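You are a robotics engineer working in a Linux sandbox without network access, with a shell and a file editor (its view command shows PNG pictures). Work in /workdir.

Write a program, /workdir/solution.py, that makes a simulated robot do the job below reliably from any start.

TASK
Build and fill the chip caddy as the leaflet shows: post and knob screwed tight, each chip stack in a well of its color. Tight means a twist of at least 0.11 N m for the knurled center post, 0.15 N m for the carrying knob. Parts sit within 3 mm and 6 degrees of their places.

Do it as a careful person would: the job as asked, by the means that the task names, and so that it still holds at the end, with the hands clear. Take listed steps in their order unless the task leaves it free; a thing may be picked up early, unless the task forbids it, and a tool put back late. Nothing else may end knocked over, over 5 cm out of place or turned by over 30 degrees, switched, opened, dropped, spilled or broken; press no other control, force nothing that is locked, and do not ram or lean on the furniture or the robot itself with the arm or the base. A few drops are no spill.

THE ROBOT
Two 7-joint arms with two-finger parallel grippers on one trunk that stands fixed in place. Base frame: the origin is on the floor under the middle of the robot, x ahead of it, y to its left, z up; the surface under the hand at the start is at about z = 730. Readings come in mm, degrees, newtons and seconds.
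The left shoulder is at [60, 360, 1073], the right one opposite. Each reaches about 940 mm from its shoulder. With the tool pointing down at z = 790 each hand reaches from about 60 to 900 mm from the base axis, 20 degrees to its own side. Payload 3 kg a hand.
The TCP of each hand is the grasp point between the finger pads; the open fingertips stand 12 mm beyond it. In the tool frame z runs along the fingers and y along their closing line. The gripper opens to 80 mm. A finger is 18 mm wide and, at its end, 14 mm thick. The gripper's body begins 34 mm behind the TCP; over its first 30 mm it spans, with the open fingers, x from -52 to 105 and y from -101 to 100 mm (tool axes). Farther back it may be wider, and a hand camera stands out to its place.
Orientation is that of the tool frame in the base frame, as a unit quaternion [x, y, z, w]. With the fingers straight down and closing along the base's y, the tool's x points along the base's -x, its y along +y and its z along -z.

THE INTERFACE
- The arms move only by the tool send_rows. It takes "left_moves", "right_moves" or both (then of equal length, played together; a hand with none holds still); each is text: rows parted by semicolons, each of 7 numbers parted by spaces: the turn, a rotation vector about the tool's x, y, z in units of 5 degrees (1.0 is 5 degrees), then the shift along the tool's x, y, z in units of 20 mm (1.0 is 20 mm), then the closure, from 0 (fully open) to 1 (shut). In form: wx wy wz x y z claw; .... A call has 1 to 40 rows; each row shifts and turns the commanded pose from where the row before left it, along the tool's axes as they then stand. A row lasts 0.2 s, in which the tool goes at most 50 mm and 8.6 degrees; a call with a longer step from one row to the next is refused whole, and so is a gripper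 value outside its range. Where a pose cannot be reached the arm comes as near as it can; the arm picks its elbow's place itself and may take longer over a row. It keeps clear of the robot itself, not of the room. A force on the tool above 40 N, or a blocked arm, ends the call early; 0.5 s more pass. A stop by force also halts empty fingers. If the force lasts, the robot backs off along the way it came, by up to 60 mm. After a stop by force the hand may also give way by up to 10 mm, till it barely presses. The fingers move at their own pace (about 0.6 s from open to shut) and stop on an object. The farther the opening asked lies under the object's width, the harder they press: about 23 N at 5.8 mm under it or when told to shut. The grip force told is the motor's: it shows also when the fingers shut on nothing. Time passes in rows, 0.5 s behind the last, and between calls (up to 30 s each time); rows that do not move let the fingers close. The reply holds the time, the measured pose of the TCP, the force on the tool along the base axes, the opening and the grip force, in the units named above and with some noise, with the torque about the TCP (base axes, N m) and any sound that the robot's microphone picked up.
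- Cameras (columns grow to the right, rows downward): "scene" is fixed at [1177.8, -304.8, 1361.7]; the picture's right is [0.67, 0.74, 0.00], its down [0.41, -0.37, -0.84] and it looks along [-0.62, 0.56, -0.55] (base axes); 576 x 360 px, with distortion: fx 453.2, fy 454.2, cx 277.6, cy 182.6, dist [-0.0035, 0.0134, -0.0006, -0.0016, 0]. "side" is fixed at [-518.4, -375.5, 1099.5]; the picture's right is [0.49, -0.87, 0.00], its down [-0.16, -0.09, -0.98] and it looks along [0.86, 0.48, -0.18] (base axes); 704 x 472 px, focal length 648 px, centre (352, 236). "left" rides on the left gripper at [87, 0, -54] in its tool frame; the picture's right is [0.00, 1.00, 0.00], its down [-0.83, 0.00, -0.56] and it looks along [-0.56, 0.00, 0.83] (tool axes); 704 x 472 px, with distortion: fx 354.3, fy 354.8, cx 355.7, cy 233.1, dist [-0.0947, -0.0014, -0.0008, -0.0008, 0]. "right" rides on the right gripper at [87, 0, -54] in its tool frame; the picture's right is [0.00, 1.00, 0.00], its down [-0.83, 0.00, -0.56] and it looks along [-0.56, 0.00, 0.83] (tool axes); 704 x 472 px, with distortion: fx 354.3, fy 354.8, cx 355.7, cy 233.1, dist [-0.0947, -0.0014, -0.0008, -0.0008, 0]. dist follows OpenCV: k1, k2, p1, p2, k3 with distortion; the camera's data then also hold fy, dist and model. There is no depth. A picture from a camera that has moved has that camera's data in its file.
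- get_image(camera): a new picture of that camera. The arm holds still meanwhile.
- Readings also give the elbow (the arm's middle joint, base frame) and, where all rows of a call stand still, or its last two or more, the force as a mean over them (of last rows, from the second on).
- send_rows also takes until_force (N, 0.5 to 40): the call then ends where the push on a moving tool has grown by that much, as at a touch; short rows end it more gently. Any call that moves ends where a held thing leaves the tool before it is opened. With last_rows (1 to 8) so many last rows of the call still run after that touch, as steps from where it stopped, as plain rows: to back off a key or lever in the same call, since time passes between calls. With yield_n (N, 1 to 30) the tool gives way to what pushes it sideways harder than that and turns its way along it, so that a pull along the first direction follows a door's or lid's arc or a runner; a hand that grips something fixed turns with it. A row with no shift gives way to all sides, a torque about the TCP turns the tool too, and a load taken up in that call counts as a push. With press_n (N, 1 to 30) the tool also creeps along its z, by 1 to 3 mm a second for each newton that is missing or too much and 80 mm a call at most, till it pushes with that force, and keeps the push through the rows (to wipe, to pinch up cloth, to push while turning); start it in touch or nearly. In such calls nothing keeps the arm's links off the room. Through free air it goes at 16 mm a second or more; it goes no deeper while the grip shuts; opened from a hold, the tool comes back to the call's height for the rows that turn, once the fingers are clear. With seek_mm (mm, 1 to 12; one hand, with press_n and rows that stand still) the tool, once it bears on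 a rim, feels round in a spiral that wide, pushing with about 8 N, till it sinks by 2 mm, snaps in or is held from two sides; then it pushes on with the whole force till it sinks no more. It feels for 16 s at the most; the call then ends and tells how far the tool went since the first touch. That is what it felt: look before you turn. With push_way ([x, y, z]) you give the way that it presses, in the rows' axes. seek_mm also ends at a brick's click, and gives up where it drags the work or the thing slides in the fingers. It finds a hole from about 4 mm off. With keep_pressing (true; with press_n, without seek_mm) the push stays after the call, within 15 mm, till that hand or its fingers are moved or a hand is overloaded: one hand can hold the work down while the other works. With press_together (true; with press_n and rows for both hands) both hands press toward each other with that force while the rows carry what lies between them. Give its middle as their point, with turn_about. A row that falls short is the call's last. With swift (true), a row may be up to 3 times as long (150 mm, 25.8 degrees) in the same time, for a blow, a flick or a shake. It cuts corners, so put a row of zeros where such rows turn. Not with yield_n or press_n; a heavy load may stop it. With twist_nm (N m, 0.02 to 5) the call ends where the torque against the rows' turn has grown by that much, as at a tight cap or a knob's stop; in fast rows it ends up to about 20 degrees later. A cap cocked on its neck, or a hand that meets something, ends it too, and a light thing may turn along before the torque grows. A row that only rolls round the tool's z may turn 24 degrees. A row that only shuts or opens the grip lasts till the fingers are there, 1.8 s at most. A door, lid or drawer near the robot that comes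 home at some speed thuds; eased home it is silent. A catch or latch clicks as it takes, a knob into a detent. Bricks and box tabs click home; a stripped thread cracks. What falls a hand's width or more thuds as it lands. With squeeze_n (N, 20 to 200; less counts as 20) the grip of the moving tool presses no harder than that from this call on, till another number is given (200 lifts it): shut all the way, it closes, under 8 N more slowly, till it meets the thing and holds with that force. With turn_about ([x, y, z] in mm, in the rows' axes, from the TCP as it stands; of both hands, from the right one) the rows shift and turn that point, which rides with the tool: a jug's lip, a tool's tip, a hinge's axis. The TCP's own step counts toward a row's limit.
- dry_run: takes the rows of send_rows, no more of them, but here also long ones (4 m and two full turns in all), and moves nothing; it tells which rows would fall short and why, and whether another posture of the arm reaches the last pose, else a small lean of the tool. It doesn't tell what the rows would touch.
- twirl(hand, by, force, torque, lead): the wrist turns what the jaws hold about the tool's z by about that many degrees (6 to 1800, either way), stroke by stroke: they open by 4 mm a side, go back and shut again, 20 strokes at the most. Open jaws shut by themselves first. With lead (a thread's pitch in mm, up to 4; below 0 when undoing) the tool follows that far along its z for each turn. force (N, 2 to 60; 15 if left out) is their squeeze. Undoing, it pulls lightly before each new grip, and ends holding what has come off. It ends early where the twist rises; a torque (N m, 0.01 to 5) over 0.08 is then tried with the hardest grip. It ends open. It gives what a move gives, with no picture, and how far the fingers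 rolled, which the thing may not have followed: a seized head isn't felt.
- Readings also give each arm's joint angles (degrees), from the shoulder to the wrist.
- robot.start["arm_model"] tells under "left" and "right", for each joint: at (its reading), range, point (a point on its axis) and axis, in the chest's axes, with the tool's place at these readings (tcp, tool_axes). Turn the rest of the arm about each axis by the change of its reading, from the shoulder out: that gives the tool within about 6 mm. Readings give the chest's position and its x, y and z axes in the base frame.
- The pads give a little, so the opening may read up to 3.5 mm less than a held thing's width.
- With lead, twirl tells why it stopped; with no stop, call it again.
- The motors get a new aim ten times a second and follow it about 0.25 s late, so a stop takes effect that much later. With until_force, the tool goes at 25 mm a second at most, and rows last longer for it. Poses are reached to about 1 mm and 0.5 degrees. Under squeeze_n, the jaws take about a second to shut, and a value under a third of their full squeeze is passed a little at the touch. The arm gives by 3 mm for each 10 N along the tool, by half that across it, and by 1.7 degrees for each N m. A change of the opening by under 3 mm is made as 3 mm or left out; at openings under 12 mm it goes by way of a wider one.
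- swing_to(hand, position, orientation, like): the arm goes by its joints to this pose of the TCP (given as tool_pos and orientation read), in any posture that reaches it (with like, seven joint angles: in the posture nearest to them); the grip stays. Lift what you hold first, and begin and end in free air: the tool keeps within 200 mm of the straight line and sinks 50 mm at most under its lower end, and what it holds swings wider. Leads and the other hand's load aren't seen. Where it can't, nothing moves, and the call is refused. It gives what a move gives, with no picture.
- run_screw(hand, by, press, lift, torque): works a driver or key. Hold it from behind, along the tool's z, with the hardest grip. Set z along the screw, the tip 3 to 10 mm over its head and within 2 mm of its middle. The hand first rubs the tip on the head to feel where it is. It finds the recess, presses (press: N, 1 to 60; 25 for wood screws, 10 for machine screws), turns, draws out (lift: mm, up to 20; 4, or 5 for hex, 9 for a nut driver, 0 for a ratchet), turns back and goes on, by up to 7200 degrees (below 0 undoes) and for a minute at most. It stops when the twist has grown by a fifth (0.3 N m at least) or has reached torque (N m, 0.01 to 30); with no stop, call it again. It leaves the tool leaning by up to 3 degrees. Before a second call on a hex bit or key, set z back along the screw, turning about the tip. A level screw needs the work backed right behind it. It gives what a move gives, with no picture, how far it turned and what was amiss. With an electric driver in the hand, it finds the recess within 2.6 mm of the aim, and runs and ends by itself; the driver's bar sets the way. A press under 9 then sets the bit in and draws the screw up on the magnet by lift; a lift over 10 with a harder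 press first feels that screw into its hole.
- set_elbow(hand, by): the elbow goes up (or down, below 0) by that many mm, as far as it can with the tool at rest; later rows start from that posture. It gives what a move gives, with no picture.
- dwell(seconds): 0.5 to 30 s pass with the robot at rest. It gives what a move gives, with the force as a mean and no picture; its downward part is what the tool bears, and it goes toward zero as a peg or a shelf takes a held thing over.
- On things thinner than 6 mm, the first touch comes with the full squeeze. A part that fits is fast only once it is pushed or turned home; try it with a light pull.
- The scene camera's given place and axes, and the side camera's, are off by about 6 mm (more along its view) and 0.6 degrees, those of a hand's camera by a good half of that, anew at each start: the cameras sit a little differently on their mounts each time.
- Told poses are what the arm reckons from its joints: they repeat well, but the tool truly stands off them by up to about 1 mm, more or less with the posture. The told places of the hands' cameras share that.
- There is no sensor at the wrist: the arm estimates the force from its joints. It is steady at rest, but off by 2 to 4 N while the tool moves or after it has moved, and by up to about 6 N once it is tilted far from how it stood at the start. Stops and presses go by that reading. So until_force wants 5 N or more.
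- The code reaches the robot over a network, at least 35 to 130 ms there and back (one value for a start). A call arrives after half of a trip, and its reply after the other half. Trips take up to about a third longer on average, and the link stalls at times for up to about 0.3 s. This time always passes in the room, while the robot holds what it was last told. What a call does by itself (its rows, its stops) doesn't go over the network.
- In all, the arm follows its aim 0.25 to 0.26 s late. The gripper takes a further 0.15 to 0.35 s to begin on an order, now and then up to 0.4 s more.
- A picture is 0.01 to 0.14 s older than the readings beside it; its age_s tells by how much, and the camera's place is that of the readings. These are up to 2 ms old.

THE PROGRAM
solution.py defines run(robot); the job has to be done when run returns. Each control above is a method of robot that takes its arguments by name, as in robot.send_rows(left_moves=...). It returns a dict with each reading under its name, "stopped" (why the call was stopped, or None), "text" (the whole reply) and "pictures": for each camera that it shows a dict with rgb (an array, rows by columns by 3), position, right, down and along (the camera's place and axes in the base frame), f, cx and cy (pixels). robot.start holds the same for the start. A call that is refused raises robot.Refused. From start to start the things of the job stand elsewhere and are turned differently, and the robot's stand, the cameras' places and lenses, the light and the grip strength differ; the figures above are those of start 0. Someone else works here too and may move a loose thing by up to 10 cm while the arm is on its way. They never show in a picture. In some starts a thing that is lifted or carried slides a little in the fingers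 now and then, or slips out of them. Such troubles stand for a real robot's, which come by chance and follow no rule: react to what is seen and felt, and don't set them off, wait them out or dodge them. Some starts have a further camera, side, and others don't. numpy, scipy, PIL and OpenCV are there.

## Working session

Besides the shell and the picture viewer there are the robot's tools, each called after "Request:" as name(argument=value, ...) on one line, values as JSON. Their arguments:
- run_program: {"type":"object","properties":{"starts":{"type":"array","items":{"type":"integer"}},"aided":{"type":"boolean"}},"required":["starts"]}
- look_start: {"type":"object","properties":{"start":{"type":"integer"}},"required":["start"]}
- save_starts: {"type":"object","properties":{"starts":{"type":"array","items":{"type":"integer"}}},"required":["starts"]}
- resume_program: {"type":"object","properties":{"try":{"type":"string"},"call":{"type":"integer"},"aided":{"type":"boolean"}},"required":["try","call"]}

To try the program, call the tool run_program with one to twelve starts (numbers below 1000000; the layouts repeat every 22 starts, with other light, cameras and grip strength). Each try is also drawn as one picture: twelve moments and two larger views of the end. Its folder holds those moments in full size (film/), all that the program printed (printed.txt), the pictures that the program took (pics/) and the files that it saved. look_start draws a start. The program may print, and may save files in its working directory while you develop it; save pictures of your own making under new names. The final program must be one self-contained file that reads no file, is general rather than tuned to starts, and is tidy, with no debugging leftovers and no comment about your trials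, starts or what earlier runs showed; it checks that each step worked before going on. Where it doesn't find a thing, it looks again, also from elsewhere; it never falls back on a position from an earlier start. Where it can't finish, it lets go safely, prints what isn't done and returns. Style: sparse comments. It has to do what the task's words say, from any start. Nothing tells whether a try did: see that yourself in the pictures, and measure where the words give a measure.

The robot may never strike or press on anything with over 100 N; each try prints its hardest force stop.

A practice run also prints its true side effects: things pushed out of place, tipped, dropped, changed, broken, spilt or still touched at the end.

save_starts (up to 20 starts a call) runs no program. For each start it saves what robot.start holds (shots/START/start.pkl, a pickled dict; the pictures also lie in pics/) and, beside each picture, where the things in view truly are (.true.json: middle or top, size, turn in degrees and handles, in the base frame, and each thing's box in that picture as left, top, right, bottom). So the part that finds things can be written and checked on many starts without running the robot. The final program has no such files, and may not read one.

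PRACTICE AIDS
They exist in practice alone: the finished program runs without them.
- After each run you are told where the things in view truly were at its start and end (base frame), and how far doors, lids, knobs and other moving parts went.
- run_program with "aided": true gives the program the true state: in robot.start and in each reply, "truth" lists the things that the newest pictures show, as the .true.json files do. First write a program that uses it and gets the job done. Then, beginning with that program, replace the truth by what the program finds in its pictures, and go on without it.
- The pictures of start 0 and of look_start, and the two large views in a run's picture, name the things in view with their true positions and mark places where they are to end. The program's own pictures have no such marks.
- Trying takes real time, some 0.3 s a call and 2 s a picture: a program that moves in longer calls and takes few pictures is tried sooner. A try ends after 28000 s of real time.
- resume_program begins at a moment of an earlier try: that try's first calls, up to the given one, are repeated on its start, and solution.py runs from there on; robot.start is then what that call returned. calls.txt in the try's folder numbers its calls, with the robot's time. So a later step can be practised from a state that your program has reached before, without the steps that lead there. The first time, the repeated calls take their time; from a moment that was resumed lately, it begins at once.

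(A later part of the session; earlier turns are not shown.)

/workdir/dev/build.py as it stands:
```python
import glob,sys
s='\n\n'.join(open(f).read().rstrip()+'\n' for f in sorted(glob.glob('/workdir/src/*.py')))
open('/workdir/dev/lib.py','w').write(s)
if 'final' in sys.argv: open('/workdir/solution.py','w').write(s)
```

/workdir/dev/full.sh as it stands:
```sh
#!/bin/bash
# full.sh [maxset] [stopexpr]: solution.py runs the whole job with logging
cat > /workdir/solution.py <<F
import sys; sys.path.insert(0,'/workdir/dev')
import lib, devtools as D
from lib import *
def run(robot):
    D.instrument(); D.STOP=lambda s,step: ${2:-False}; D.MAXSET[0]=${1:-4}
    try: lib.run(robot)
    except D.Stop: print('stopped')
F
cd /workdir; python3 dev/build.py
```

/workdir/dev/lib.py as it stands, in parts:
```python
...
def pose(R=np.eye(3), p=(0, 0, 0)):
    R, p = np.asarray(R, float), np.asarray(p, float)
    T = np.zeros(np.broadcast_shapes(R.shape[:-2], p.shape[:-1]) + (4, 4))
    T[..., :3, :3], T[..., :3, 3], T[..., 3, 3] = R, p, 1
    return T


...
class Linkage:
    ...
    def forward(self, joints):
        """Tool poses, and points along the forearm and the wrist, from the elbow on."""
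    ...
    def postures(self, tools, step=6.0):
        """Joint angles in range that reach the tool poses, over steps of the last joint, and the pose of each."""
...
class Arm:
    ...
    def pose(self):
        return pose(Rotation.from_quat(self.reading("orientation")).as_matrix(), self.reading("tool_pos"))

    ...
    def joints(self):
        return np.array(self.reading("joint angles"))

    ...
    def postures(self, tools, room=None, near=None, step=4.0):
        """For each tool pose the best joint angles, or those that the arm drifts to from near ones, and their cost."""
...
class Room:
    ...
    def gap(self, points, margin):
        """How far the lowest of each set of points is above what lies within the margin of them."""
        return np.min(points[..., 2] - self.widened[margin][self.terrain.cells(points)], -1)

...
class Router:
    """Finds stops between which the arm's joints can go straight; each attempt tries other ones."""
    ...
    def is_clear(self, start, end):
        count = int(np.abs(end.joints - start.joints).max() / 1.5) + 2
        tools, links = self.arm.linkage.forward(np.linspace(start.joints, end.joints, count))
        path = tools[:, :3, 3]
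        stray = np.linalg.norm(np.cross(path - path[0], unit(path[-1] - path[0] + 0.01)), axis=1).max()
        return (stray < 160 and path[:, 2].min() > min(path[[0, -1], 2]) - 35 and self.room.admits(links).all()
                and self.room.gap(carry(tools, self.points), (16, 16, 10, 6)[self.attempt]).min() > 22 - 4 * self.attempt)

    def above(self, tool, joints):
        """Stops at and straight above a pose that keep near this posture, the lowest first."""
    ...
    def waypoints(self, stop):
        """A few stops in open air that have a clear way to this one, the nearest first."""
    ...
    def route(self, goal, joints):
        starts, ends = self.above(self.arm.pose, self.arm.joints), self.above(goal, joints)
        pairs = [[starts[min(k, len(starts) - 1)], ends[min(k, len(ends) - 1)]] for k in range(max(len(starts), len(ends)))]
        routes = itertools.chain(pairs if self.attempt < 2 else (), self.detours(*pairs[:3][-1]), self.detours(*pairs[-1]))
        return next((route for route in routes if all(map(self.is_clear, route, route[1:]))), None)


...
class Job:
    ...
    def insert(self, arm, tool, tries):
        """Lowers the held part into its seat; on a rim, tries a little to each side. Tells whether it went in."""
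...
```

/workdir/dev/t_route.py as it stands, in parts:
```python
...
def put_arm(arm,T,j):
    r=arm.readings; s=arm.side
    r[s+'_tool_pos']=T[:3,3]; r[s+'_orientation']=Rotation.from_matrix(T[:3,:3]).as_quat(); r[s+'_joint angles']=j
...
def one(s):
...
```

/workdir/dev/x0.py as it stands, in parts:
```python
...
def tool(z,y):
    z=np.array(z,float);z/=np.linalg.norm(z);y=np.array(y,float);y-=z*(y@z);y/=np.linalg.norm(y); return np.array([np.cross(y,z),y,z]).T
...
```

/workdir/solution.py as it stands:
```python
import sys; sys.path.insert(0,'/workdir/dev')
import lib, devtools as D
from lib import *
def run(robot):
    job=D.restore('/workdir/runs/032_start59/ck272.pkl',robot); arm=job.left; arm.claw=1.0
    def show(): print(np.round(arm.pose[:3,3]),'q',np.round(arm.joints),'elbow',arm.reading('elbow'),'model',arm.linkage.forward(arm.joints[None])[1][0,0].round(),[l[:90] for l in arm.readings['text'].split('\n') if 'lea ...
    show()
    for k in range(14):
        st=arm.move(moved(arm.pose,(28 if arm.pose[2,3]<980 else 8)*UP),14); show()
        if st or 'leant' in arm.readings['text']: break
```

```bash
cd /workdir; cat src/70_job.py
```

```text
# ---------------------------------------------------------------- the job

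def seats_of(name, height, places=((0, 0, 0),)):
    return [(name, pose(p=at + height * UP)) for at in places]


def wells_of(*colours):
    return [(f"{colour} stack", pose(p=at - WELL_DEPTH * UP)) for colour, at in WELLS if colour in colours]


# The steps of the leaflet: the parts of each, with their poses on the base.
STEPS = [seats_of("post", 0), seats_of("pillar", -SOCKET_DEPTH, SOCKETS), seats_of("plate", PLATE_LEVEL),
         seats_of("deck", -POCKET_DEPTH, POCKETS), wells_of("red", "white"), wells_of("blue", "green"),
         seats_of("knob", PLATE_LEVEL + PLATE.high)]

# The heights above its seat at which a part can catch on a rim, and below what height it has gone in.
ENTRIES = {POST: ([13], 9.5), PILLAR: ([6], 3.2), PLATE: ([32, 8], 3.5), DECK: ([49.5, 8], 3.5),
           STACK: ([50, 9.5], 3.5), KNOB: ([11.3], 9.9)}
SLIDE = 24  # how far a part may have slid down in the fingers unseen

# Where to feel for a hole: first close by, then farther out.
SEARCHES = [np.r_[0.8 * circle(6), 1.6 * circle(8, 15)], np.r_[1.2 * circle(6, 30), 2.1 * circle(10), 3 * circle(14)]]

# For the screwed parts: the twist in N m, with a margin over what counts as tight, how far above their seats they
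# rest on their threads, and at what height and width they are held to be turned.
Screw = namedtuple("Screw", "twist rise height width")
SCREWS = {POST: Screw(0.16, 6, 36.5, 23.4), KNOB: Screw(0.2, 8, 53.5, 37.4)}

PARKS = {"left": (330, 360, 1290), "right": (380, -450, 1100)}


class Job:
    def __init__(self, robot):
        readings = dict(robot.start)
        self.left, self.right = self.arms = [Arm(robot, side, readings) for side in ("left", "right")]
        self.parts, self.tight, self.bumps = [], [], np.zeros((0, 3))
        self.terrain = self.ground = None
        self.setbacks = self.surveys = 0

    @property
    def base(self):
        return self.parts[0]

    @property
    def planner(self):
        return Planner(self.terrain, self.parts, self.arms, self.setbacks)

    def vacancies(self, step):
        return [Part(name, self.base.place @ seat, seat) for name, seat in step
                if not any(part.seat is seat for part in self.parts)]

    def slack(self, step):
        """The parts of this step that are on their threads but not yet tight."""
        return [part for part in self.parts for _, seat in step
                if part.seat is seat and part.shape in SCREWS and part not in self.tight]

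    # ------------------------------------------------------------ getting about

    def travel(self, arm, goal, joints=None):
        """Brings the hand to a pose in free air: straight up, over everything, and straight down."""
        room = self.terrain and Room(self.terrain, [part for part in self.parts if part is not arm.load])
        if joints is None:
            (joints,), (cost,) = arm.postures(goal[None], room)
            if not np.isfinite(cost):
                raise Trouble(f"the {arm.side} hand cannot reach that pose")
        if not room and arm.swing(goal, joints):
            return
        step = 14 if arm.load else 24
        for attempt in range(4 if room else 0):
            route = Router(arm, room, self.ground, attempt).route(goal, joints)
            if route:
                if route[0].tool[2, 3] > arm.pose[2, 3] + 2:
                    arm.go(route[0].tool, step=step)
                if all(arm.swing(*stop) for stop in route[1:]):
                    return arm.go(goal, step=step) if route[-1].tool[2, 3] > goal[2, 3] + 1 else None
        raise Refusal(f"there is no clear way for the {arm.side} hand")

    def park(self, arm):
        goal = pose(DOWN, PARKS[arm.side])
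        if apart(arm.pose, goal)[0] > 10:
            self.travel(arm, goal)

    def make_room_for(self, arm):
        self.park(self.right if arm is self.left else self.left)

    # ------------------------------------------------------------ looking

    def pictures(self, arm, stations):
        """Pictures from those of the stations (eye, target, heading) that the arm can get to."""
        views = []
        for station in stations:
            try:
                self.travel(arm, arm.aimed(*station))
            except Trouble:
                continue
            views.append(arm.picture())
        return views

    def glances(self, arm, point, count):
        """Pictures of a point from above, from sides as far apart as the arm allows."""
        outward = unit((point - arm.linkage.shoulder) * (1, 1, 0))
        turns = turn(UP, np.arange(0.0, 360, 30)) @ DOWN
        R = np.concatenate([turn(np.cross(outward, UP), lean) @ turns for lean in (0, 25)])
        tools = pose(R, point - 125 * R[:, :, 2])
        room = Room(self.terrain, self.parts)
        joints, cost = arm.postures(tools, room)
        cost[room.gap(carry(tools, np.concatenate([HAND, finger_points(80)])), 16) < 15] = np.inf
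        eyes, views = (tools @ arm.camera)[:, :3, 3], []
        while len(views) < count and np.isfinite(cost.min()):
            k = cost.argmin()
            self.travel(arm, tools[k], joints[k])
            views.append(arm.picture())
            cost += 4 * ramp(np.linalg.norm(eyes - eyes[k], axis=1), 140, 0)
        return views

    def survey(self):
        """Looks over the whole table and brings the places of all parts up to date."""
        left, right = self.arms
        shift = np.array([(0, 0, 0), (25, -30, -25), (-20, -15, -10)][self.surveys % 3])
        self.surveys += 1
        rows = ((310, (330, 200, 70)), (480, (-20, 100, 220, 340)), (640, (330, 210, 90)))
        self.make_room_for(left)
        left.open_to(80)
        views = self.pictures(left, [(shift + (x, y, 1140), (x + 110, y, 740), X) for x, ys in rows for y in ys]
                              + [(shift + (880, y, 1130), (820, y, 740), -X) for y in (130, 240, 350)])
        self.find_caddy(views)
        centre = self.base.place[:3, 3]
        views += self.pictures(left, [(centre + eye, centre, heading) for eye, heading in (
            ((0, 20, 280), -Y), ((0, 0, 280), X), ((-150, 0, 230), X), ((-40, -150, 230), Y + 0.3 * X))])
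        self.calibrate(left, views)

        self.make_room_for(right)
        right.open_to(80)
        more = self.pictures(right, [(centre + eye, centre, heading) for eye, heading in (
            ((-80, -80, 260), X), ((-150, -60, 230), X), ((-40, -170, 230), Y + 0.3 * X))]
            + [(shift + (x, -130, 1080), (x + 110, -50, 740), X) for x in (500, 660)]
            + [(shift + (870, y, 1080), (810, y + 60, 740), -X) for y in (-130, -20)])
        self.calibrate(right, more)
        self.take_stock(views + more)
        self.terrain = Terrain(views + more, self.ground, self.parts)
        self.terrain.stamp(self.terrain.fixed, self.bumps)

    def find_caddy(self, views):
        """Finds the base, wherever it stands now."""
        if self.parts and self.track_caddy(views, 4):
            return
        level = self.base.place[2, 3] if self.parts else TABLE_HEIGHT + MAT + BASE_HEIGHT
        self.parts = self.parts or [Part("base", np.eye(4), np.eye(4))]
        guide = self.guide
        rough = spot_base(views, level) if guide is self.base else spot_plate(views, level + PLATE_LEVEL)
        if guide.place[:3, 0] @ rough[:3, 0] < 0:
            rough = rough @ pose(turn(UP, 180))
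        place, _ = fit(guide.shape, rough, views, [10, 10, 3, 0.01, 0.01, 5], reaches=(8, 5, 3))
        self.set_caddy(place)
        if self.ground and not self.track_caddy(views, 3):
            raise Trouble("the base was not found")

    def calibrate(self, arm, views):
        """Learns from the base's outline how a camera sits on its hand, and from its wells the camera's white."""
        if arm.white is None:
            doubt = 5 if arm is self.left else 1
            place, quality = fit(BASE, self.base.place, views, [doubt, doubt, doubt / 2, 0.01, 0.01, doubt / 3],
                                 reaches=(6, 4, 3, 2, 1.2, 1, 1), arm=arm)
            if quality < 0.4:
                arm.mount = np.eye(4)
                raise Trouble("the base was not found")
            arm.white = white_of(views, place)
            for view in views:
                view.mask_fingers()
            if arm is self.left:
                self.base.place, self.ground = place, place[2, 3] - BASE_HEIGHT - MAT

    @property
    def guide(self):
        """The part that shows best where the caddy stands."""
        return next((part for part in self.parts if part.shape is PLATE and part.seat is not None), self.base)

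    def set_caddy(self, place):
        """Moves the base and all that is on it, so that the guide is at this place."""
        change = place @ np.linalg.inv(self.guide.place)
        for part in self.parts:
            if part.seat is not None:
                part.place = change @ part.place

    def track_caddy(self, views, doubt):
        """Follows small shifts of the caddy; tells whether it was seen."""
        guide = self.guide
        others = [part for part in self.parts if part is not guide and part is not self.base]
        reaches = [r for r in (12, 9, 6, 4, 2.5) if r <= 1.5 * doubt] + [1.5, 1, 1]
        place, guide.quality = fit(guide.shape, guide.place, views, [doubt, doubt, 0.5, 0.01, 0.01, doubt / 1.5],
                                   others, reaches)
        if guide.quality > 0.4:
            self.set_caddy(place)
        return guide.quality > 0.4

    def is_there(self, part, views, doubt):
        """Fits the part anew, if the views show it near its place."""
        before = part.place
        refine(part, views, self.parts, self.ground, doubt)
        if is_shown(part, views, self.parts):
            return True
        part.place = before
        return False

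    def is_seated(self, seat, views):
        """Whether the views show a part of the right kind in this seat."""
        home = self.base.place @ seat.seat
        others = [part for part in self.parts if part.seat is not seat.seat and not part.overlaps(seat)]
        rise = SCREWS[seat.shape].rise if seat.shape in SCREWS and seat not in self.tight else 0
        seat.place, seat.quality = fit(seat.shape, moved(home, 0.7 * rise * UP), views, [1.5, 1.5, 3, 1.5, 1.5, 1.5],
                                       others, (4, 2.5, 1.5, 1, 1))
        off = seat.centre - carry(home, seat.shape.middle[None])[0]
        return (is_shown(seat, views, others) and seat.offset(home)[1] < 5
                and np.hypot(*off[:2]) < 2.6 and off[2] < rise + (5 if seat.shape in (STACK, DECK) else 2.9))

    def take_stock(self, views):
        """Keeps the parts that are still where they were, and looks for the others."""
        for part in self.parts[1:]:
            if part.seat is None:
                there = self.is_there(part, views, 3)
            else:
                there = self.guide is not self.base and part.shape in (POST, PILLAR, PLATE) or self.is_seated(part, views)
            if not there:
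                self.parts.remove(part)
        for step in STEPS:
            self.parts += [seat for seat in self.vacancies(step) if self.missing(seat.name) and self.is_seated(seat, views)]
            if self.vacancies(step):
                break
        if self.missing("plate"):
            plate = Part("plate", spot_plate(views, self.ground + MAT))
            if self.is_there(plate, views, 4):
                self.parts.append(plate)

        # What is not on the table may have fallen on the plate, or on what stands in it.
        zones = [(TABLE, self.ground)]
        if self.guide is not self.base:
            x, y, z = self.guide.place[:3, 3]
            zones += [(np.add.outer((-150, 150), (x, y)), z + rise) for rise in (-4, 25)]
        for least, (box, ground) in itertools.product((0.56, 0.5, 0.45), zones):
            names = [name for name in KINDS if self.missing(name) and name != "plate"]
            if names:
                finder = Finder(views, box, ground, self.parts, names)
                for name in names:
                    finder.find(name, self.missing(name), least)
        for part in self.parts:
            if part.seat is None:
                refine(part, views, self.parts, self.ground, 1.5)

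    def missing(self, name):
        return KINDS[name][2] - sum(part.name == name for part in self.parts)

    def check_surroundings(self, view):
        """Makes sure that the loose parts which the view shows well have not been moved."""
        for part in self.parts:
            if (part.seat is None and part is not view.arm.load and np.linalg.norm(part.centre - view.eye) < 320
                    and sightings(part, [view], self.parts)[0] > 0.7 and colouring(part, [view], self.parts) < 0.15
                    and fit(part.shape, part.place, [view], [1.5] * 6, set(self.parts) - {part})[1] < 0.5):
                raise Trouble(f"the {part.name} is no longer where it was")

    def track_load(self, view):
        """Finds how the held part sits between the fingers."""
        arm, part = view.arm, view.arm.load
        part.place = view.tool @ inverse(arm.grasp)
        refine_held(part, view, [other for other in self.parts if other is not part])
        arm.grasp = inverse(part.place) @ view.tool

    # ------------------------------------------------------------ handling

    def reach_for(self, arm, part, tool, joints, opening):
        """Puts the open fingers around a part; tells the tool's pose there, or None if the part has shifted."""
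        self.make_room_for(arm)
        self.travel(arm, moved(tool, HOVER * UP), joints)
        arm.open_to(80)
        view, before = arm.picture(), part.place
        if not self.is_there(part, [view], 2.5) and not self.is_there(part, self.glances(arm, part.centre, 3), 5):
            raise Trouble(f"the {part.name} is no longer where it was")
        self.check_surroundings(view)
        if np.any(part.offset(before) > (5, 7)):
            return None
        tool = part.place @ inverse(before) @ tool
        if np.any(apart(arm.pose, view.tool) > 3):
            self.travel(arm, moved(tool, HOVER * UP), joints)
        arm.claw = 1 - opening / 80
        arm.go(moved(tool, HOVER * UP))
        arm.open_to(opening)
        if arm.feel(moved(tool, -UP), 3.5) > 3.5:
            tips = carry(arm.pose, finger_points(opening))
            self.bumps = np.r_[self.bumps, tips[tips[:, 2] < min(tips[:, 2].min() + 2, self.ground + 25)]]
            raise Trouble(f"the hand met something on its way to the {part.name}")
        return tool

    def take(self, transfer):
        """Picks up the part; tells whether it did."""
        arm, part = transfer.arm, transfer.part
        tool = self.reach_for(arm, part, transfer.pick, transfer.pick_joints, transfer.width + transfer.gape)
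        if tool is None:
            return False
        arm.open_to(0)
        if abs(arm.opening - transfer.width) > 4:
            arm.open_to(transfer.width + transfer.gape)
            raise Trouble(f"the fingers did not get hold of the {part.name}")
        arm.load, arm.grasp, arm.origin = part, transfer.grasp @ inverse(tool) @ arm.pose, part.place
        arm.rise(35, 10)
        self.track_load(arm.picture())
        return True

    def tool_for(self, arm, target):
        """The tool's pose, near its present one, that has the held part at the target."""
        now, goal = arm.pose @ inverse(arm.grasp), target.place
        spin = angle_about(goal[:3, 2], goal[:3, 0], now[:3, 0])
        return goal @ pose(turn(UP, 180 * round(spin / 180) if target.shape in (DECK, PLATE) else spin)) @ arm.grasp

    def put(self, arm, target, tool=None, joints=None):
        """Puts the held part in a seat or on a free spot, or, if it now sits too badly for that, on another spot."""
        part = arm.load
        tries = 0
        for _ in range(4):
            if tool is None:
                target, tool, joints = self.planner.placing(arm, [target] if target else [])
            seated = target.seat is not None
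            self.travel(arm, moved(tool, (seated * ENTRIES[part.shape][0][0] + SLIDE) * UP), joints)
            view, planned = arm.picture(), tool
            self.track_load(view)
            if seated:
                if not self.track_caddy([view], 1.5) and not self.track_caddy([view], 8):
                    raise Trouble("the caddy is no longer where it was")
                target.place = self.base.place @ target.seat
            self.check_surroundings(view)
            tool = self.tool_for(arm, target)
            if np.any(apart(tool, planned) > (7, 5)):
                tool = None
            elif self.insert(arm, tool, tries) if seated else arm.touch_down(tool, SLIDE, 3) < SLIDE - 2:
                arm.open_to(arm.opening + RELEASE)
                arm.rise(HOVER, 15)
                arm.open_to(80)
                return self.confirm(arm, part, target)
            elif tries:
                break
            else:
                tries += 1
        raise Trouble(f"the {part.name} did not go into its place")

    def insert(self, arm, tool, tries):
        """Lowers the held part into its seat; on a rim, tries a little to each side. Tells whether it went in."""
        rims, inside = ENTRIES[arm.load.shape]
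        top, unsure = rims[0], tries > 0 or arm.load.shape in SCREWS
        height = SLIDE if unsure else arm.touch_down(tool, top + SLIDE, inside)
        if unsure or height > inside and np.abs(np.subtract(rims, height)).min() > 2:
            # The rim beside the hole tells how far the part has slid along its axis.
            beside = moved(tool, 6 * unit(tool[:3, 1] * (1, 1, 0)))
            tool = moved(tool, (arm.touch_down(beside, top + min(height + 3, SLIDE), 0) - top) * UP)
            height = arm.touch_down(tool, top + 3, inside)
        for offset in SEARCHES[tries]:
            if height > inside:
                height = arm.touch_down(moved(tool, offset), height + 2, inside, height)
        if height > inside:
            arm.rise(top + SLIDE - height)
        return height <= inside

    def confirm(self, arm, part, target):
        """Makes sure that a part that was let go is where it should be."""
        part.seat = target.seat
        for look in (lambda: [arm.picture()], lambda: self.glances(arm, part.centre, 3)):
            views = look()
            if target.seat is None:
                if self.is_there(part, views, 4):
                    return
            elif self.track_caddy(views, 2) and self.is_seated(part, views):
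                return
        raise Trouble(f"the {part.name} did not stay where it was put")

    def tighten(self, part):
        """Screws down a part that sits on its thread."""
        least, _, height, width = SCREWS[part.shape]
        grasps = one_grasp(pose(DOWN, (0, 0, height + PAD_MIDDLE)), width)
        room = Room(self.terrain, [other for other in self.parts if other is not part])
        ways = Access(part, room, self.arms, True, grasps).ways
        arm = min(ways, key=lambda arm: ways[arm][0][0])
        (cost,), (tool,), (joints,) = ways[arm]
        if not np.isfinite(cost):
            raise Trouble(f"there is no room to turn the {part.name}")
        tool = self.reach_for(arm, part, tool, joints, width + GAPE)
        if tool is None:
            return
        tool = pose(along(-UP, tool[:3, 0]), tool[:3, 3])
        if part.shape is POST:
            # The palm has to clear the post's shaft, or it would turn the post back between strokes.
            arm.feel(moved(tool, -11 * UP), 0)
            tool[2, 3] = arm.pose[2, 3] + 2.5
        twist = arm.screw(tool, (self.base.place @ part.seat)[2, 3] + height + PAD_MIDDLE - 2, least)
        arm.rise(HOVER, 15)
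        arm.open_to(80)
        if twist < least:
            raise Trouble(f"the {part.name} did not get tight")
        self.tight.append(part)
        views = self.glances(arm, part.centre, 3)
        if not (self.track_caddy(views, 6) and self.is_seated(part, views)):
            self.tight.remove(part)
            raise Trouble(f"the {part.name} is not down on its seat")
        print(f"The {part.name} is tight at {twist:.2f} N m.")

    # ------------------------------------------------------------ the steps

    def advance(self, step):
        """Makes one move toward finishing a step."""
        seats = self.vacancies(step)
        if not seats:
            return self.tighten(self.slack(step)[0])
        parts = [part for part in self.parts if part.seat is None and any(part.name == seat.name for seat in seats)]
        if not parts:
            raise Trouble(f"the {seats[0].name} was not found")
        transfer = self.planner.next_move(parts, seats)
        if self.take(transfer):
            self.put(transfer.arm, transfer.target, transfer.put, transfer.put_joints)

    def withdraw(self, arm):
        """Puts down what the hand holds, lets go, and lifts the hand clear."""
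        with suppress(Trouble):
            if arm.load:
                self.put(arm, None)
        with suppress(Trouble):
            if arm.load:
                arm.feel(moved(arm.pose, (self.ground - arm.pose[2, 3]) * UP), 0)
        with suppress(Trouble):
            if arm.pose[2, 3] < TABLE_HEIGHT + 200:
                arm.open_to(min(arm.opening + RELEASE, 80))
                arm.move(moved(arm.pose, min(TABLE_HEIGHT + 200 - arm.pose[2, 3], 90) * UP), 15)
            arm.open_to(80)

    def unfinished(self):
        return [step for step in STEPS if not self.parts or self.vacancies(step) or self.slack(step)]

    def build(self):
        """Works through the steps; after a setback it looks over the table anew."""
        informed, moves, in_a_row = self.terrain is not None, 0, 0
        while self.setbacks < 14 and in_a_row < 5 and moves < 70:
            try:
                if not informed:
                    self.survey()
                    informed = True
                if not self.unfinished():
                    return
                moves += 1
                self.advance(self.unfinished()[0])
                in_a_row = 0
            except (Trouble, ValueError) as trouble:
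                print(f"Setback: {trouble}.")
                informed &= isinstance(trouble, Refusal) and not in_a_row
                in_a_row += 1
                self.setbacks += 1
                for arm in self.arms:
                    self.withdraw(arm)

    def finish(self):
        self.build()
        for arm in self.arms:
            with suppress(Trouble):
                self.park(arm)
        for step in self.unfinished():
            print("Not done:", ", ".join(name for name, _ in step))


def run(robot):
    Job(robot).finish()
```

```bash
cd /workdir/dev; export OMP_NUM_THREADS=1; cat t_plan.py | head -60; python3 build.py; time python3 t_route.py 25 43
```

```text
from load import *
from lib import *
import time
def arms_of(s):
    st=pickle.load(open('/workdir/shots/%d/start.pkl'%(s%22),'rb')); return [Arm(None,x,st) for x in('left','right')]
def desc(t):
    g=t.grasp; return '%s c%.1f lean%.0f h%.0f tilts %.0f/%.0f'%(t.arm.side[0],t.cost,angle_about(Y,-UP,g[:3,2]) if abs(g[1,2])<.01 else angle(-UP,g[:3,2]),(g@[0,0,3.5,1])[2],angle(t.pick[:3,2],-UP),angle(t.put[:3,2],-UP))
def world(s):
    parts=[Part(*p) for p in pickle.load(open('/workdir/dev/found%d.pkl'%s,'rb'))]
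    t=pickle.load(open('/workdir/dev/ter%d.pkl'%s,'rb')); t.wall=t.ys[np.argmax(t.fixed[300]>1100)]
    return parts,t,arms_of(s)
if __name__=='__main__':
  for s in [int(a) for a in sys.argv[1:]] or STARTS:
    parts,ter,arms=world(s); T=parts[0].place; parts[0].seat=np.eye(4); print('==',s)
    st=lambda *k:[(c+' stack',pose(p=a-8.4*UP)) for c,a in WELLS if c in k]
    steps=[[('post',pose(p=(0,0,5)))],[('pillar',pose(p=a-8*UP)) for a in SOCKETS],[('plate',pose(p=35*UP))],[('deck',pose(p=a-8.4*UP)) for a in POCKETS],st('red','white'),st('blue','green'),[('knob',pose(p=63*UP))]]
    t=time.time(); line=''
    for step in steps:
        seats=[Part(n,T@l,l) for n,l in step]; n=0
        while seats and n<12:
            n+=1; t0=time.time()
            cand=[p for p in parts if p.seat is None and any(p.name==x.name for x in seats)]
            try: x=Planner(ter,parts,arms,0).next_move(cand,seats)
            except Trouble as e:
                print('   FAIL',e,[p.centre.round() for p in cand]); parts=[p for p in parts if p not in cand]; break
            if x.cost>6 or x.target.seat is None: print('  ',x.part.name,x.part.centre.round(),'t%.0f'%x.part.tilt,desc(x),'->','seat' if x.target.seat is not None else '%s t%.0f'%(x.target.centre.round(),x.target.tilt),'%.0fs'%(time.time()-t0))
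            else: line+=' %s:%.1f%s'%(x.part.name[:3],x.cost,x.arm.side[0])
            with open('/tmp/joints.txt','a') as f: print(s,x.part.name[:3],*x.pick_joints.round(),*x.put_joints.round(),file=f)
            x.part.place=x.target.place; x.part.seat=x.target.seat
            if x.target in seats: seats.remove(x.target)
    print('  ',line,'%.0fs'%(time.time()-t),flush=True)
== 25; pil to NO ROUTE; pil carry a0 z[910, 981, 910]; pil l c13.2 lean58 h34 tilts 58/58; pla carry a0 z[910, 939, 910]; dec to a0 z[1100, 1101, 950]; whi carry a0 z[910, 941, 950]
== 43; pos l c15.9 lean76 h58 tilts 14/76; pos to NO ROUTE; pil l c16.5 lean64 h37 tilts 30/64; pla to a0 z[910, 1073, 910]; dec to a0 z[1100, 1111, 950]; whi carry a0 z[910, 1051, 950]; blu l c12.8 lean-52 h64 tilts 38/52
real	0m51.342s
user	1m33.501s
sys	0m1.668s
```

```bash
cd /workdir/dev; export OMP_NUM_THREADS=1; cat > /tmp/nr.py <<'E'
import sys; sys.path.insert(0,'/workdir/dev')
import t_route
from t_route import *
def go(arm,room,g,T,j,out,tag):
    j0=j
    (j,),(c,)=arm.postures(T[None],None,j,2) if j is not None else arm.postures(T[None],room)
    for a in range(4):
        R=Router(arm,room,g,a); r=R.route(T,j)
        if r: break
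    if not r:
        print(tag,arm.side,'from',arm.pose[:3,3].round(),arm.joints.round(),'to',T[:3,3].round(),j.round(),j0.round(),c)
        for a in (0,3):
            R=Router(arm,room,g,a)
            for nm,(t,jj) in (('start',(arm.pose,arm.joints)),('end',(T,j))):
                for s in R.above(t,jj):
                    tools,links=arm.linkage.forward(s.joints[None])
                    print(a,nm,s.tool[2,3].round(),s.joints.round(),'self',R.is_clear(s,s),'gap',room.gap(links,44),links[...,1].max(),room.terrain.wall,'wp',len(R.waypoints(s)))
    put_arm(arm,T,j)
t_route.go=go
for s in (25,43): t_route.one(s)
E
time python3 /tmp/nr.py
```

```text
pil to left from [ 551.  413. 1062.] [ -4.  -9.  -2. 130.  -0.  59.  -6.] to [713.  26. 847.] [ 36.  49. -12.  79.  11.  53.  39.] [32. 56. -7. 77.  8. 48. 41.] 1.2779992601509425
0 start 1062.0 [-11.  -9.   5. 130.   1.  59.  -7.] self False gap [282.1] 413.30290638059563 506.0 wp 0
0 end 856.0 [ 36.  48. -12.  79.  11.  54.  39.] self True gap [215.] 202.92557403608794 506.0 wp 8
0 end 881.0 [ 37.  46. -13.  79.  11.  56.  39.] self True gap [240.] 205.12158795759797 506.0 wp 8
0 end 911.0 [ 38.  44. -14.  79.  11.  59.  39.] self True gap [270.] 207.69933651232586 506.0 wp 8
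0 end 951.0 [ 35.  40. -10.  77.   8.  63.  41.] self True gap [310.] 220.47969702474586 506.0 wp 8
0 end 1001.0 [31. 38. -6. 74.  4. 68. 43.] self True gap [360.] 233.74726646279993 506.0 wp 8
0 end 1061.0 [27. 36.  1. 68. -0. 76. 45.] self True gap [420.] 245.8020418623828 506.0 wp 8
3 start 1062.0 [-11.  -9.   5. 130.   1.  59.  -7.] self False gap [282.1] 413.30290638059563 506.0 wp 0
3 end 1061.0 [27. 36.  1. 68. -0. 76. 45.] self True gap [420.] 245.8020418623828 506.0 wp 8
pos to left from [536. 408. 991.] [ -6.  -6.  -0. 138.   0.  48.  -6.] to [482. -57. 815.] [ 17.  33.  27. 120. -54.  28.  83.] [ 21.  42.  21. 116. -64.  24.  91.] 1.0186177932500486
0 start 991.0 [-15.  -6.   9. 138.   1.  48.  -7.] self False gap [239.8] 407.67756852551236 492.0 wp 0
0 start 1000.0 [-14.  -7.   8. 137.   1.  49.  -7.] self False gap [248.7] 407.6772591017374 492.0 wp 0
0 start 1060.0 [-11. -11.   5. 133.   1.  58.  -7.] self False gap [308.7] 407.67578960454847 492.0 wp 0
0 end 855.0 [ 12.  28.  33. 122. -49.  31.  79.] self True gap [255.1] 272.16921751336025 492.0 wp 8
0 end 880.0 [  8.  26.  38. 123. -47.  34.  77.] self True gap [280.1] 283.16047940002323 492.0 wp 8
0 end 910.0 [  6.  22.  40. 123. -42.  36.  73.] self True gap [310.1] 288.4834920224111 492.0 wp 8
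0 end 950.0 [  0.  18.  47. 123. -37.  39.  69.] self True gap [350.1] 299.20100416533 492.0 wp 8
0 end 1000.0 [ -5.  13.  53. 122. -29.  44.  63.] self True gap [400.1] 304.67991605996195 492.0 wp 8
0 end 1060.0 [-15.   8.  63. 118. -22.  50.  57.] self True gap [460.1] 309.0040178595514 492.0 wp 8
3 start 1060.0 [-11. -11.   5. 133.   1.  58.  -7.] self False gap [308.7] 407.67578960454847 492.0 wp 0
3 end 1060.0 [-15.   8.  63. 118. -22.  50.  57.] self True gap [460.1] 309.0040178595514 492.0 wp 8
real	1m39.046s
user	1m37.281s
sys	0m1.329s
```

```bash
cd /workdir; cp -r src /tmp/src_ctx8; dev/full.sh 5; cat solution.py
```

```text
import sys; sys.path.insert(0,'/workdir/dev')
import lib, devtools as D
from lib import *
def run(robot):
    D.instrument(); D.STOP=lambda s,step: False; D.MAXSET[0]=5
    try: lib.run(robot)
    except D.Stop: print('stopped')
```

Request:
run_program(starts=[81,62,65,55])

```text
start 81: the program ran to its end; ended at 1182 s after 675 calls; force stops 0; side effects: none; picture: runs/034_start81/film.png
truly, at the start (base frame, mm): caddy base middle [590.0, 199.0, 755.0], turned -1.0 degrees; brass pillar middle [536.0, -65.0, 737.0], turned 16.0 degrees; brass pillar middle [604.0, -4.0, 764.0], turned -3.0 degrees; brass pillar middle [805.0, 2.0, 764.0], turned -102.0 degrees; brass pillar middle [781.0, -42.0, 764.0], turned -94.0 degrees; guide plate middle [369.0, 76.0, 751.0], turned -1.0 degrees; white chip stack middle [846.0, 211.0, 780.0], turned 7.0 degrees; red chip stack middle [755.0, 283.0, 780.0], turned 46.0 degrees; green chip stack middle [690.0, -106.0, 749.0], turned -6.0 degrees; blue chip stack middle [752.0, 139.0, 780.0], turned 140.0 degrees; white chip stack middle [750.0, 67.0, 780.0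], turned -173.0 degrees; red chip stack middle [825.0, 138.0, 780.0], turned -126.0 degrees; green chip stack middle [753.0, 211.0, 780.0], turned -79.0 degrees; blue chip stack middle [857.0, 382.0, 749.0], turned 3.0 degrees; purple card deck middle [317.0, 270.0, 783.0], turned -1.0 degrees; purple card deck middle [279.0, 385.0, 739.0], turned -169.0 degrees
truly, at the end (base frame, mm): caddy base middle [591.0, 199.0, 755.0], turned -1.0 degrees; brass pillar middle [626.0, 111.0, 778.0], turned -121.0 degrees; brass pillar middle [557.0, 288.0, 778.0], turned -90.0 degrees; brass pillar middle [503.0, 164.0, 778.0], turned -141.0 degrees; brass pillar middle [680.0, 233.0, 778.0], turned -66.0 degrees; guide plate middle [592.0, 199.0, 808.0], turned 178.0 degrees; white chip stack middle [514.0, 200.0, 792.0], turned 95.0 degrees; red chip stack middle [648.0, 253.0, 792.0], turned 26.0 degrees; green chip stack middle [589.0, 121.0, 792.0], turned 134.0 degrees; blue chip stack middle [538.0, 256.0, 792.0], turned -122.0 degrees; white chip stack middle [670.0, 197.0, 792.0], turned -146.0 degrees; red chip stack middle [536.0, 145.0, 792.0], turned -81.0 degrees; green chip stack middle [593.0, 276.0, 792.0], turned -49.0 degrees; blue chip stack middle [646.0, 142.0, 792.0], turned -144.0 degrees; purple card deck middle [592.0, 229.0, 795.0], turned -1.0 degrees; purple card deck middle [592.0, 171.0, 795.0], turned -2.0 degrees
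The post is tight at 0.19 N m.
The knob is tight at 0.46 N m.

start 62: the program ran to its end; ended at 570 s after 331 calls; force stops 0; side effects: none; picture: runs/034_start62/film.png
truly, at the start (base frame, mm): caddy base middle [588.0, 155.0, 755.0], turned 0.0 degrees; brass pillar middle [345.0, 157.0, 764.0], turned 123.0 degrees; brass pillar middle [525.0, -111.0, 737.0], turned -3.0 degrees; brass pillar middle [847.0, -46.0, 764.0], turned -4.0 degrees; brass pillar middle [807.0, -112.0, 737.0], turned 171.0 degrees; guide plate middle [370.0, 27.0, 751.0], turned 0.0 degrees; white chip stack middle [824.0, 171.0, 780.0], turned 0.0 degrees; red chip stack middle [751.0, 243.0, 780.0], turned 47.0 degrees; green chip stack middle [824.0, 27.0, 780.0], turned 94.0 degrees; blue chip stack middle [731.0, -63.0, 780.0], turned 177.0 degrees; white chip stack middle [767.0, 74.0, 780.0], turned -4.0 degrees; red chip stack middle [842.0, 113.0, 780.0], turned -91.0 degrees; green chip stack middle [675.0, -149.0, 749.0], turned -174.0 degrees; blue chip stack middle [841.0, 267.0, 780.0], turned -56.0 degrees; purple card deck middle [315.0, 288.0, 781.0], turned -85.0 degrees; purple card deck middle [411.0, 220.0, 783.0], turned 0.0 degrees
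truly, at the end (base frame, mm): caddy base middle [588.0, 155.0, 755.0], turned 0.0 degrees; brass pillar middle [345.0, 157.0, 764.0], turned 123.0 degrees; brass pillar middle [525.0, -111.0, 737.0], turned -3.0 degrees; brass pillar middle [847.0, -46.0, 764.0], turned -4.0 degrees; brass pillar middle [807.0, -112.0, 737.0], turned 171.0 degrees; guide plate middle [370.0, 27.0, 751.0], turned 0.0 degrees; white chip stack middle [824.0, 171.0, 780.0], turned 0.0 degrees; red chip stack middle [751.0, 243.0, 780.0], turned 47.0 degrees; green chip stack middle [824.0, 27.0, 780.0], turned 94.0 degrees; blue chip stack middle [731.0, -63.0, 780.0], turned 177.0 degrees; white chip stack middle [767.0, 74.0, 780.0], turned -4.0 degrees; red chip stack middle [842.0, 113.0, 780.0], turned -91.0 degrees; green chip stack middle [675.0, -149.0, 749.0], turned -174.0 degrees; blue chip stack middle [841.0, 267.0, 780.0], turned -56.0 degrees; purple card deck middle [315.0, 288.0, 781.0], turned -85.0 degrees; purple card deck middle [411.0, 220.0, 783.0], turned 0.0 degrees
Setback: the fingers did not get hold of the post.
Setback: the fingers did not get hold of the post.
Setback: the fingers did not get hold of the post.
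Setback: the fingers did not get hold of the post.
Setback: the fingers did not get hold of the post.
Not done: post
Not done: pillar, pillar, pillar, pillar
Not done: plate
Not done: deck, deck
Not done: white stack, red stack, white stack, red stack
Not done: green stack, blue stack, green stack, blue stack
Not done: knob

start 65: the program ran to its end; ended at 1284 s after 735 calls; force stops 0; side effects: none; picture: runs/034_start65/film.png
truly, at the start (base frame, mm): caddy base middle [588.0, 205.0, 755.0], turned 0.0 degrees; brass pillar middle [567.0, -29.0, 764.0], turned -140.0 degrees; brass pillar middle [736.0, -26.0, 764.0], turned -67.0 degrees; brass pillar middle [684.0, 32.0, 764.0], turned 1.0 degrees; brass pillar middle [597.0, -22.0, 746.0], turned -56.0 degrees; guide plate middle [370.0, 77.0, 751.0], turned 0.0 degrees; white chip stack middle [824.0, 221.0, 780.0], turned 0.0 degrees; red chip stack middle [795.0, 279.0, 780.0], turned 87.0 degrees; green chip stack middle [848.0, 81.0, 780.0], turned 77.0 degrees; blue chip stack middle [751.0, 149.0, 780.0], turned 141.0 degrees; white chip stack middle [789.0, -106.0, 749.0], turned -172.0 degrees; red chip stack middle [824.0, 149.0, 780.0], turned -125.0 degrees; green chip stack middle [751.0, 221.0, 780.0], turned -78.0 degrees; blue chip stack middle [930.0, 308.0, 749.0], turned 82.0 degrees; purple card deck middle [313.0, 270.0, 783.0], turned 0.0 degrees; purple card deck middle [411.0, 270.0, 783.0], turned 0.0 degrees
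truly, at the end (base frame, mm): caddy base middle [591.0, 206.0, 755.0], turned 0.0 degrees; brass pillar middle [628.0, 118.0, 778.0], turned -148.0 degrees; brass pillar middle [679.0, 243.0, 778.0], turned -42.0 degrees; brass pillar middle [554.0, 293.0, 778.0], turned -18.0 degrees; brass pillar middle [503.0, 169.0, 778.0], turned 137.0 degrees; guide plate middle [591.0, 206.0, 808.0], turned 0.0 degrees; white chip stack middle [668.0, 207.0, 792.0], turned 67.0 degrees; red chip stack middle [646.0, 261.0, 792.0], turned -155.0 degrees; green chip stack middle [591.0, 129.0, 792.0], turned -147.0 degrees; blue chip stack middle [535.0, 260.0, 792.0], turned 26.0 degrees; white chip stack middle [513.0, 207.0, 792.0], turned -119.0 degrees; red chip stack middle [537.0, 151.0, 792.0], turned -95.0 degrees; green chip stack middle [591.0, 284.0, 792.0], turned -114.0 degrees; blue chip stack middle [646.0, 151.0, 792.0], turned 8.0 degrees; purple card deck middle [592.0, 177.0, 795.0], turned 1.0 degrees; purple card deck middle [590.0, 236.0, 795.0], turned 0.0 degrees
The post is tight at 0.17 N m.
Setback: the white stack slipped out of the hand.
The knob is tight at 0.32 N m.

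start 55: the program ran to its end; ended at 1111 s after 609 calls; force stops 0; side effects: none; picture: runs/034_start55/film.png
truly, at the start (base frame, mm): caddy base middle [588.0, 205.0, 755.0], turned 0.0 degrees; brass pillar middle [535.0, 17.0, 764.0], turned 96.0 degrees; brass pillar middle [651.0, -61.0, 737.0], turned -178.0 degrees; brass pillar middle [584.0, -12.0, 764.0], turned 12.0 degrees; brass pillar middle [727.0, 26.0, 764.0], turned 66.0 degrees; guide plate middle [370.0, 77.0, 751.0], turned 0.0 degrees; white chip stack middle [824.0, 221.0, 780.0], turned 0.0 degrees; red chip stack middle [751.0, 293.0, 780.0], turned 47.0 degrees; green chip stack middle [839.0, 71.0, 780.0], turned -132.0 degrees; blue chip stack middle [751.0, 149.0, 780.0], turned 141.0 degrees; white chip stack middle [751.0, 77.0, 780.0], turned -172.0 degrees; red chip stack middle [824.0, 149.0, 780.0], turned -125.0 degrees; green chip stack middle [751.0, 221.0, 780.0], turned -78.0 degrees; blue chip stack middle [925.0, 313.0, 749.0], turned 88.0 degrees; purple card deck middle [313.0, 270.0, 783.0], turned 0.0 degrees; purple card deck middle [411.0, 270.0, 783.0], turned 0.0 degrees
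truly, at the end (base frame, mm): caddy base middle [589.0, 204.0, 755.0], turned 1.0 degrees; brass pillar middle [676.0, 241.0, 778.0], turned 117.0 degrees; brass pillar middle [501.0, 166.0, 778.0], turned 69.0 degrees; brass pillar middle [626.0, 116.0, 778.0], turned 13.0 degrees; brass pillar middle [551.0, 291.0, 778.0], turned -103.0 degrees; guide plate middle [589.0, 204.0, 808.0], turned 1.0 degrees; white chip stack middle [510.0, 203.0, 792.0], turned -43.0 degrees; red chip stack middle [643.0, 260.0, 792.0], turned 173.0 degrees; green chip stack middle [588.0, 281.0, 792.0], turned -55.0 degrees; blue chip stack middle [533.0, 258.0, 792.0], turned 132.0 degrees; white chip stack middle [667.0, 206.0, 792.0], turned -125.0 degrees; red chip stack middle [534.0, 149.0, 792.0], turned 98.0 degrees; green chip stack middle [590.0, 125.0, 792.0], turned -143.0 degrees; blue chip stack middle [645.0, 149.0, 792.0], turned 45.0 degrees; purple card deck middle [589.0, 174.0, 795.0], turned 1.0 degrees; purple card deck middle [587.0, 233.0, 795.0], turned -179.0 degrees
The post is tight at 0.17 N m.
The knob is tight at 0.25 N m.
```

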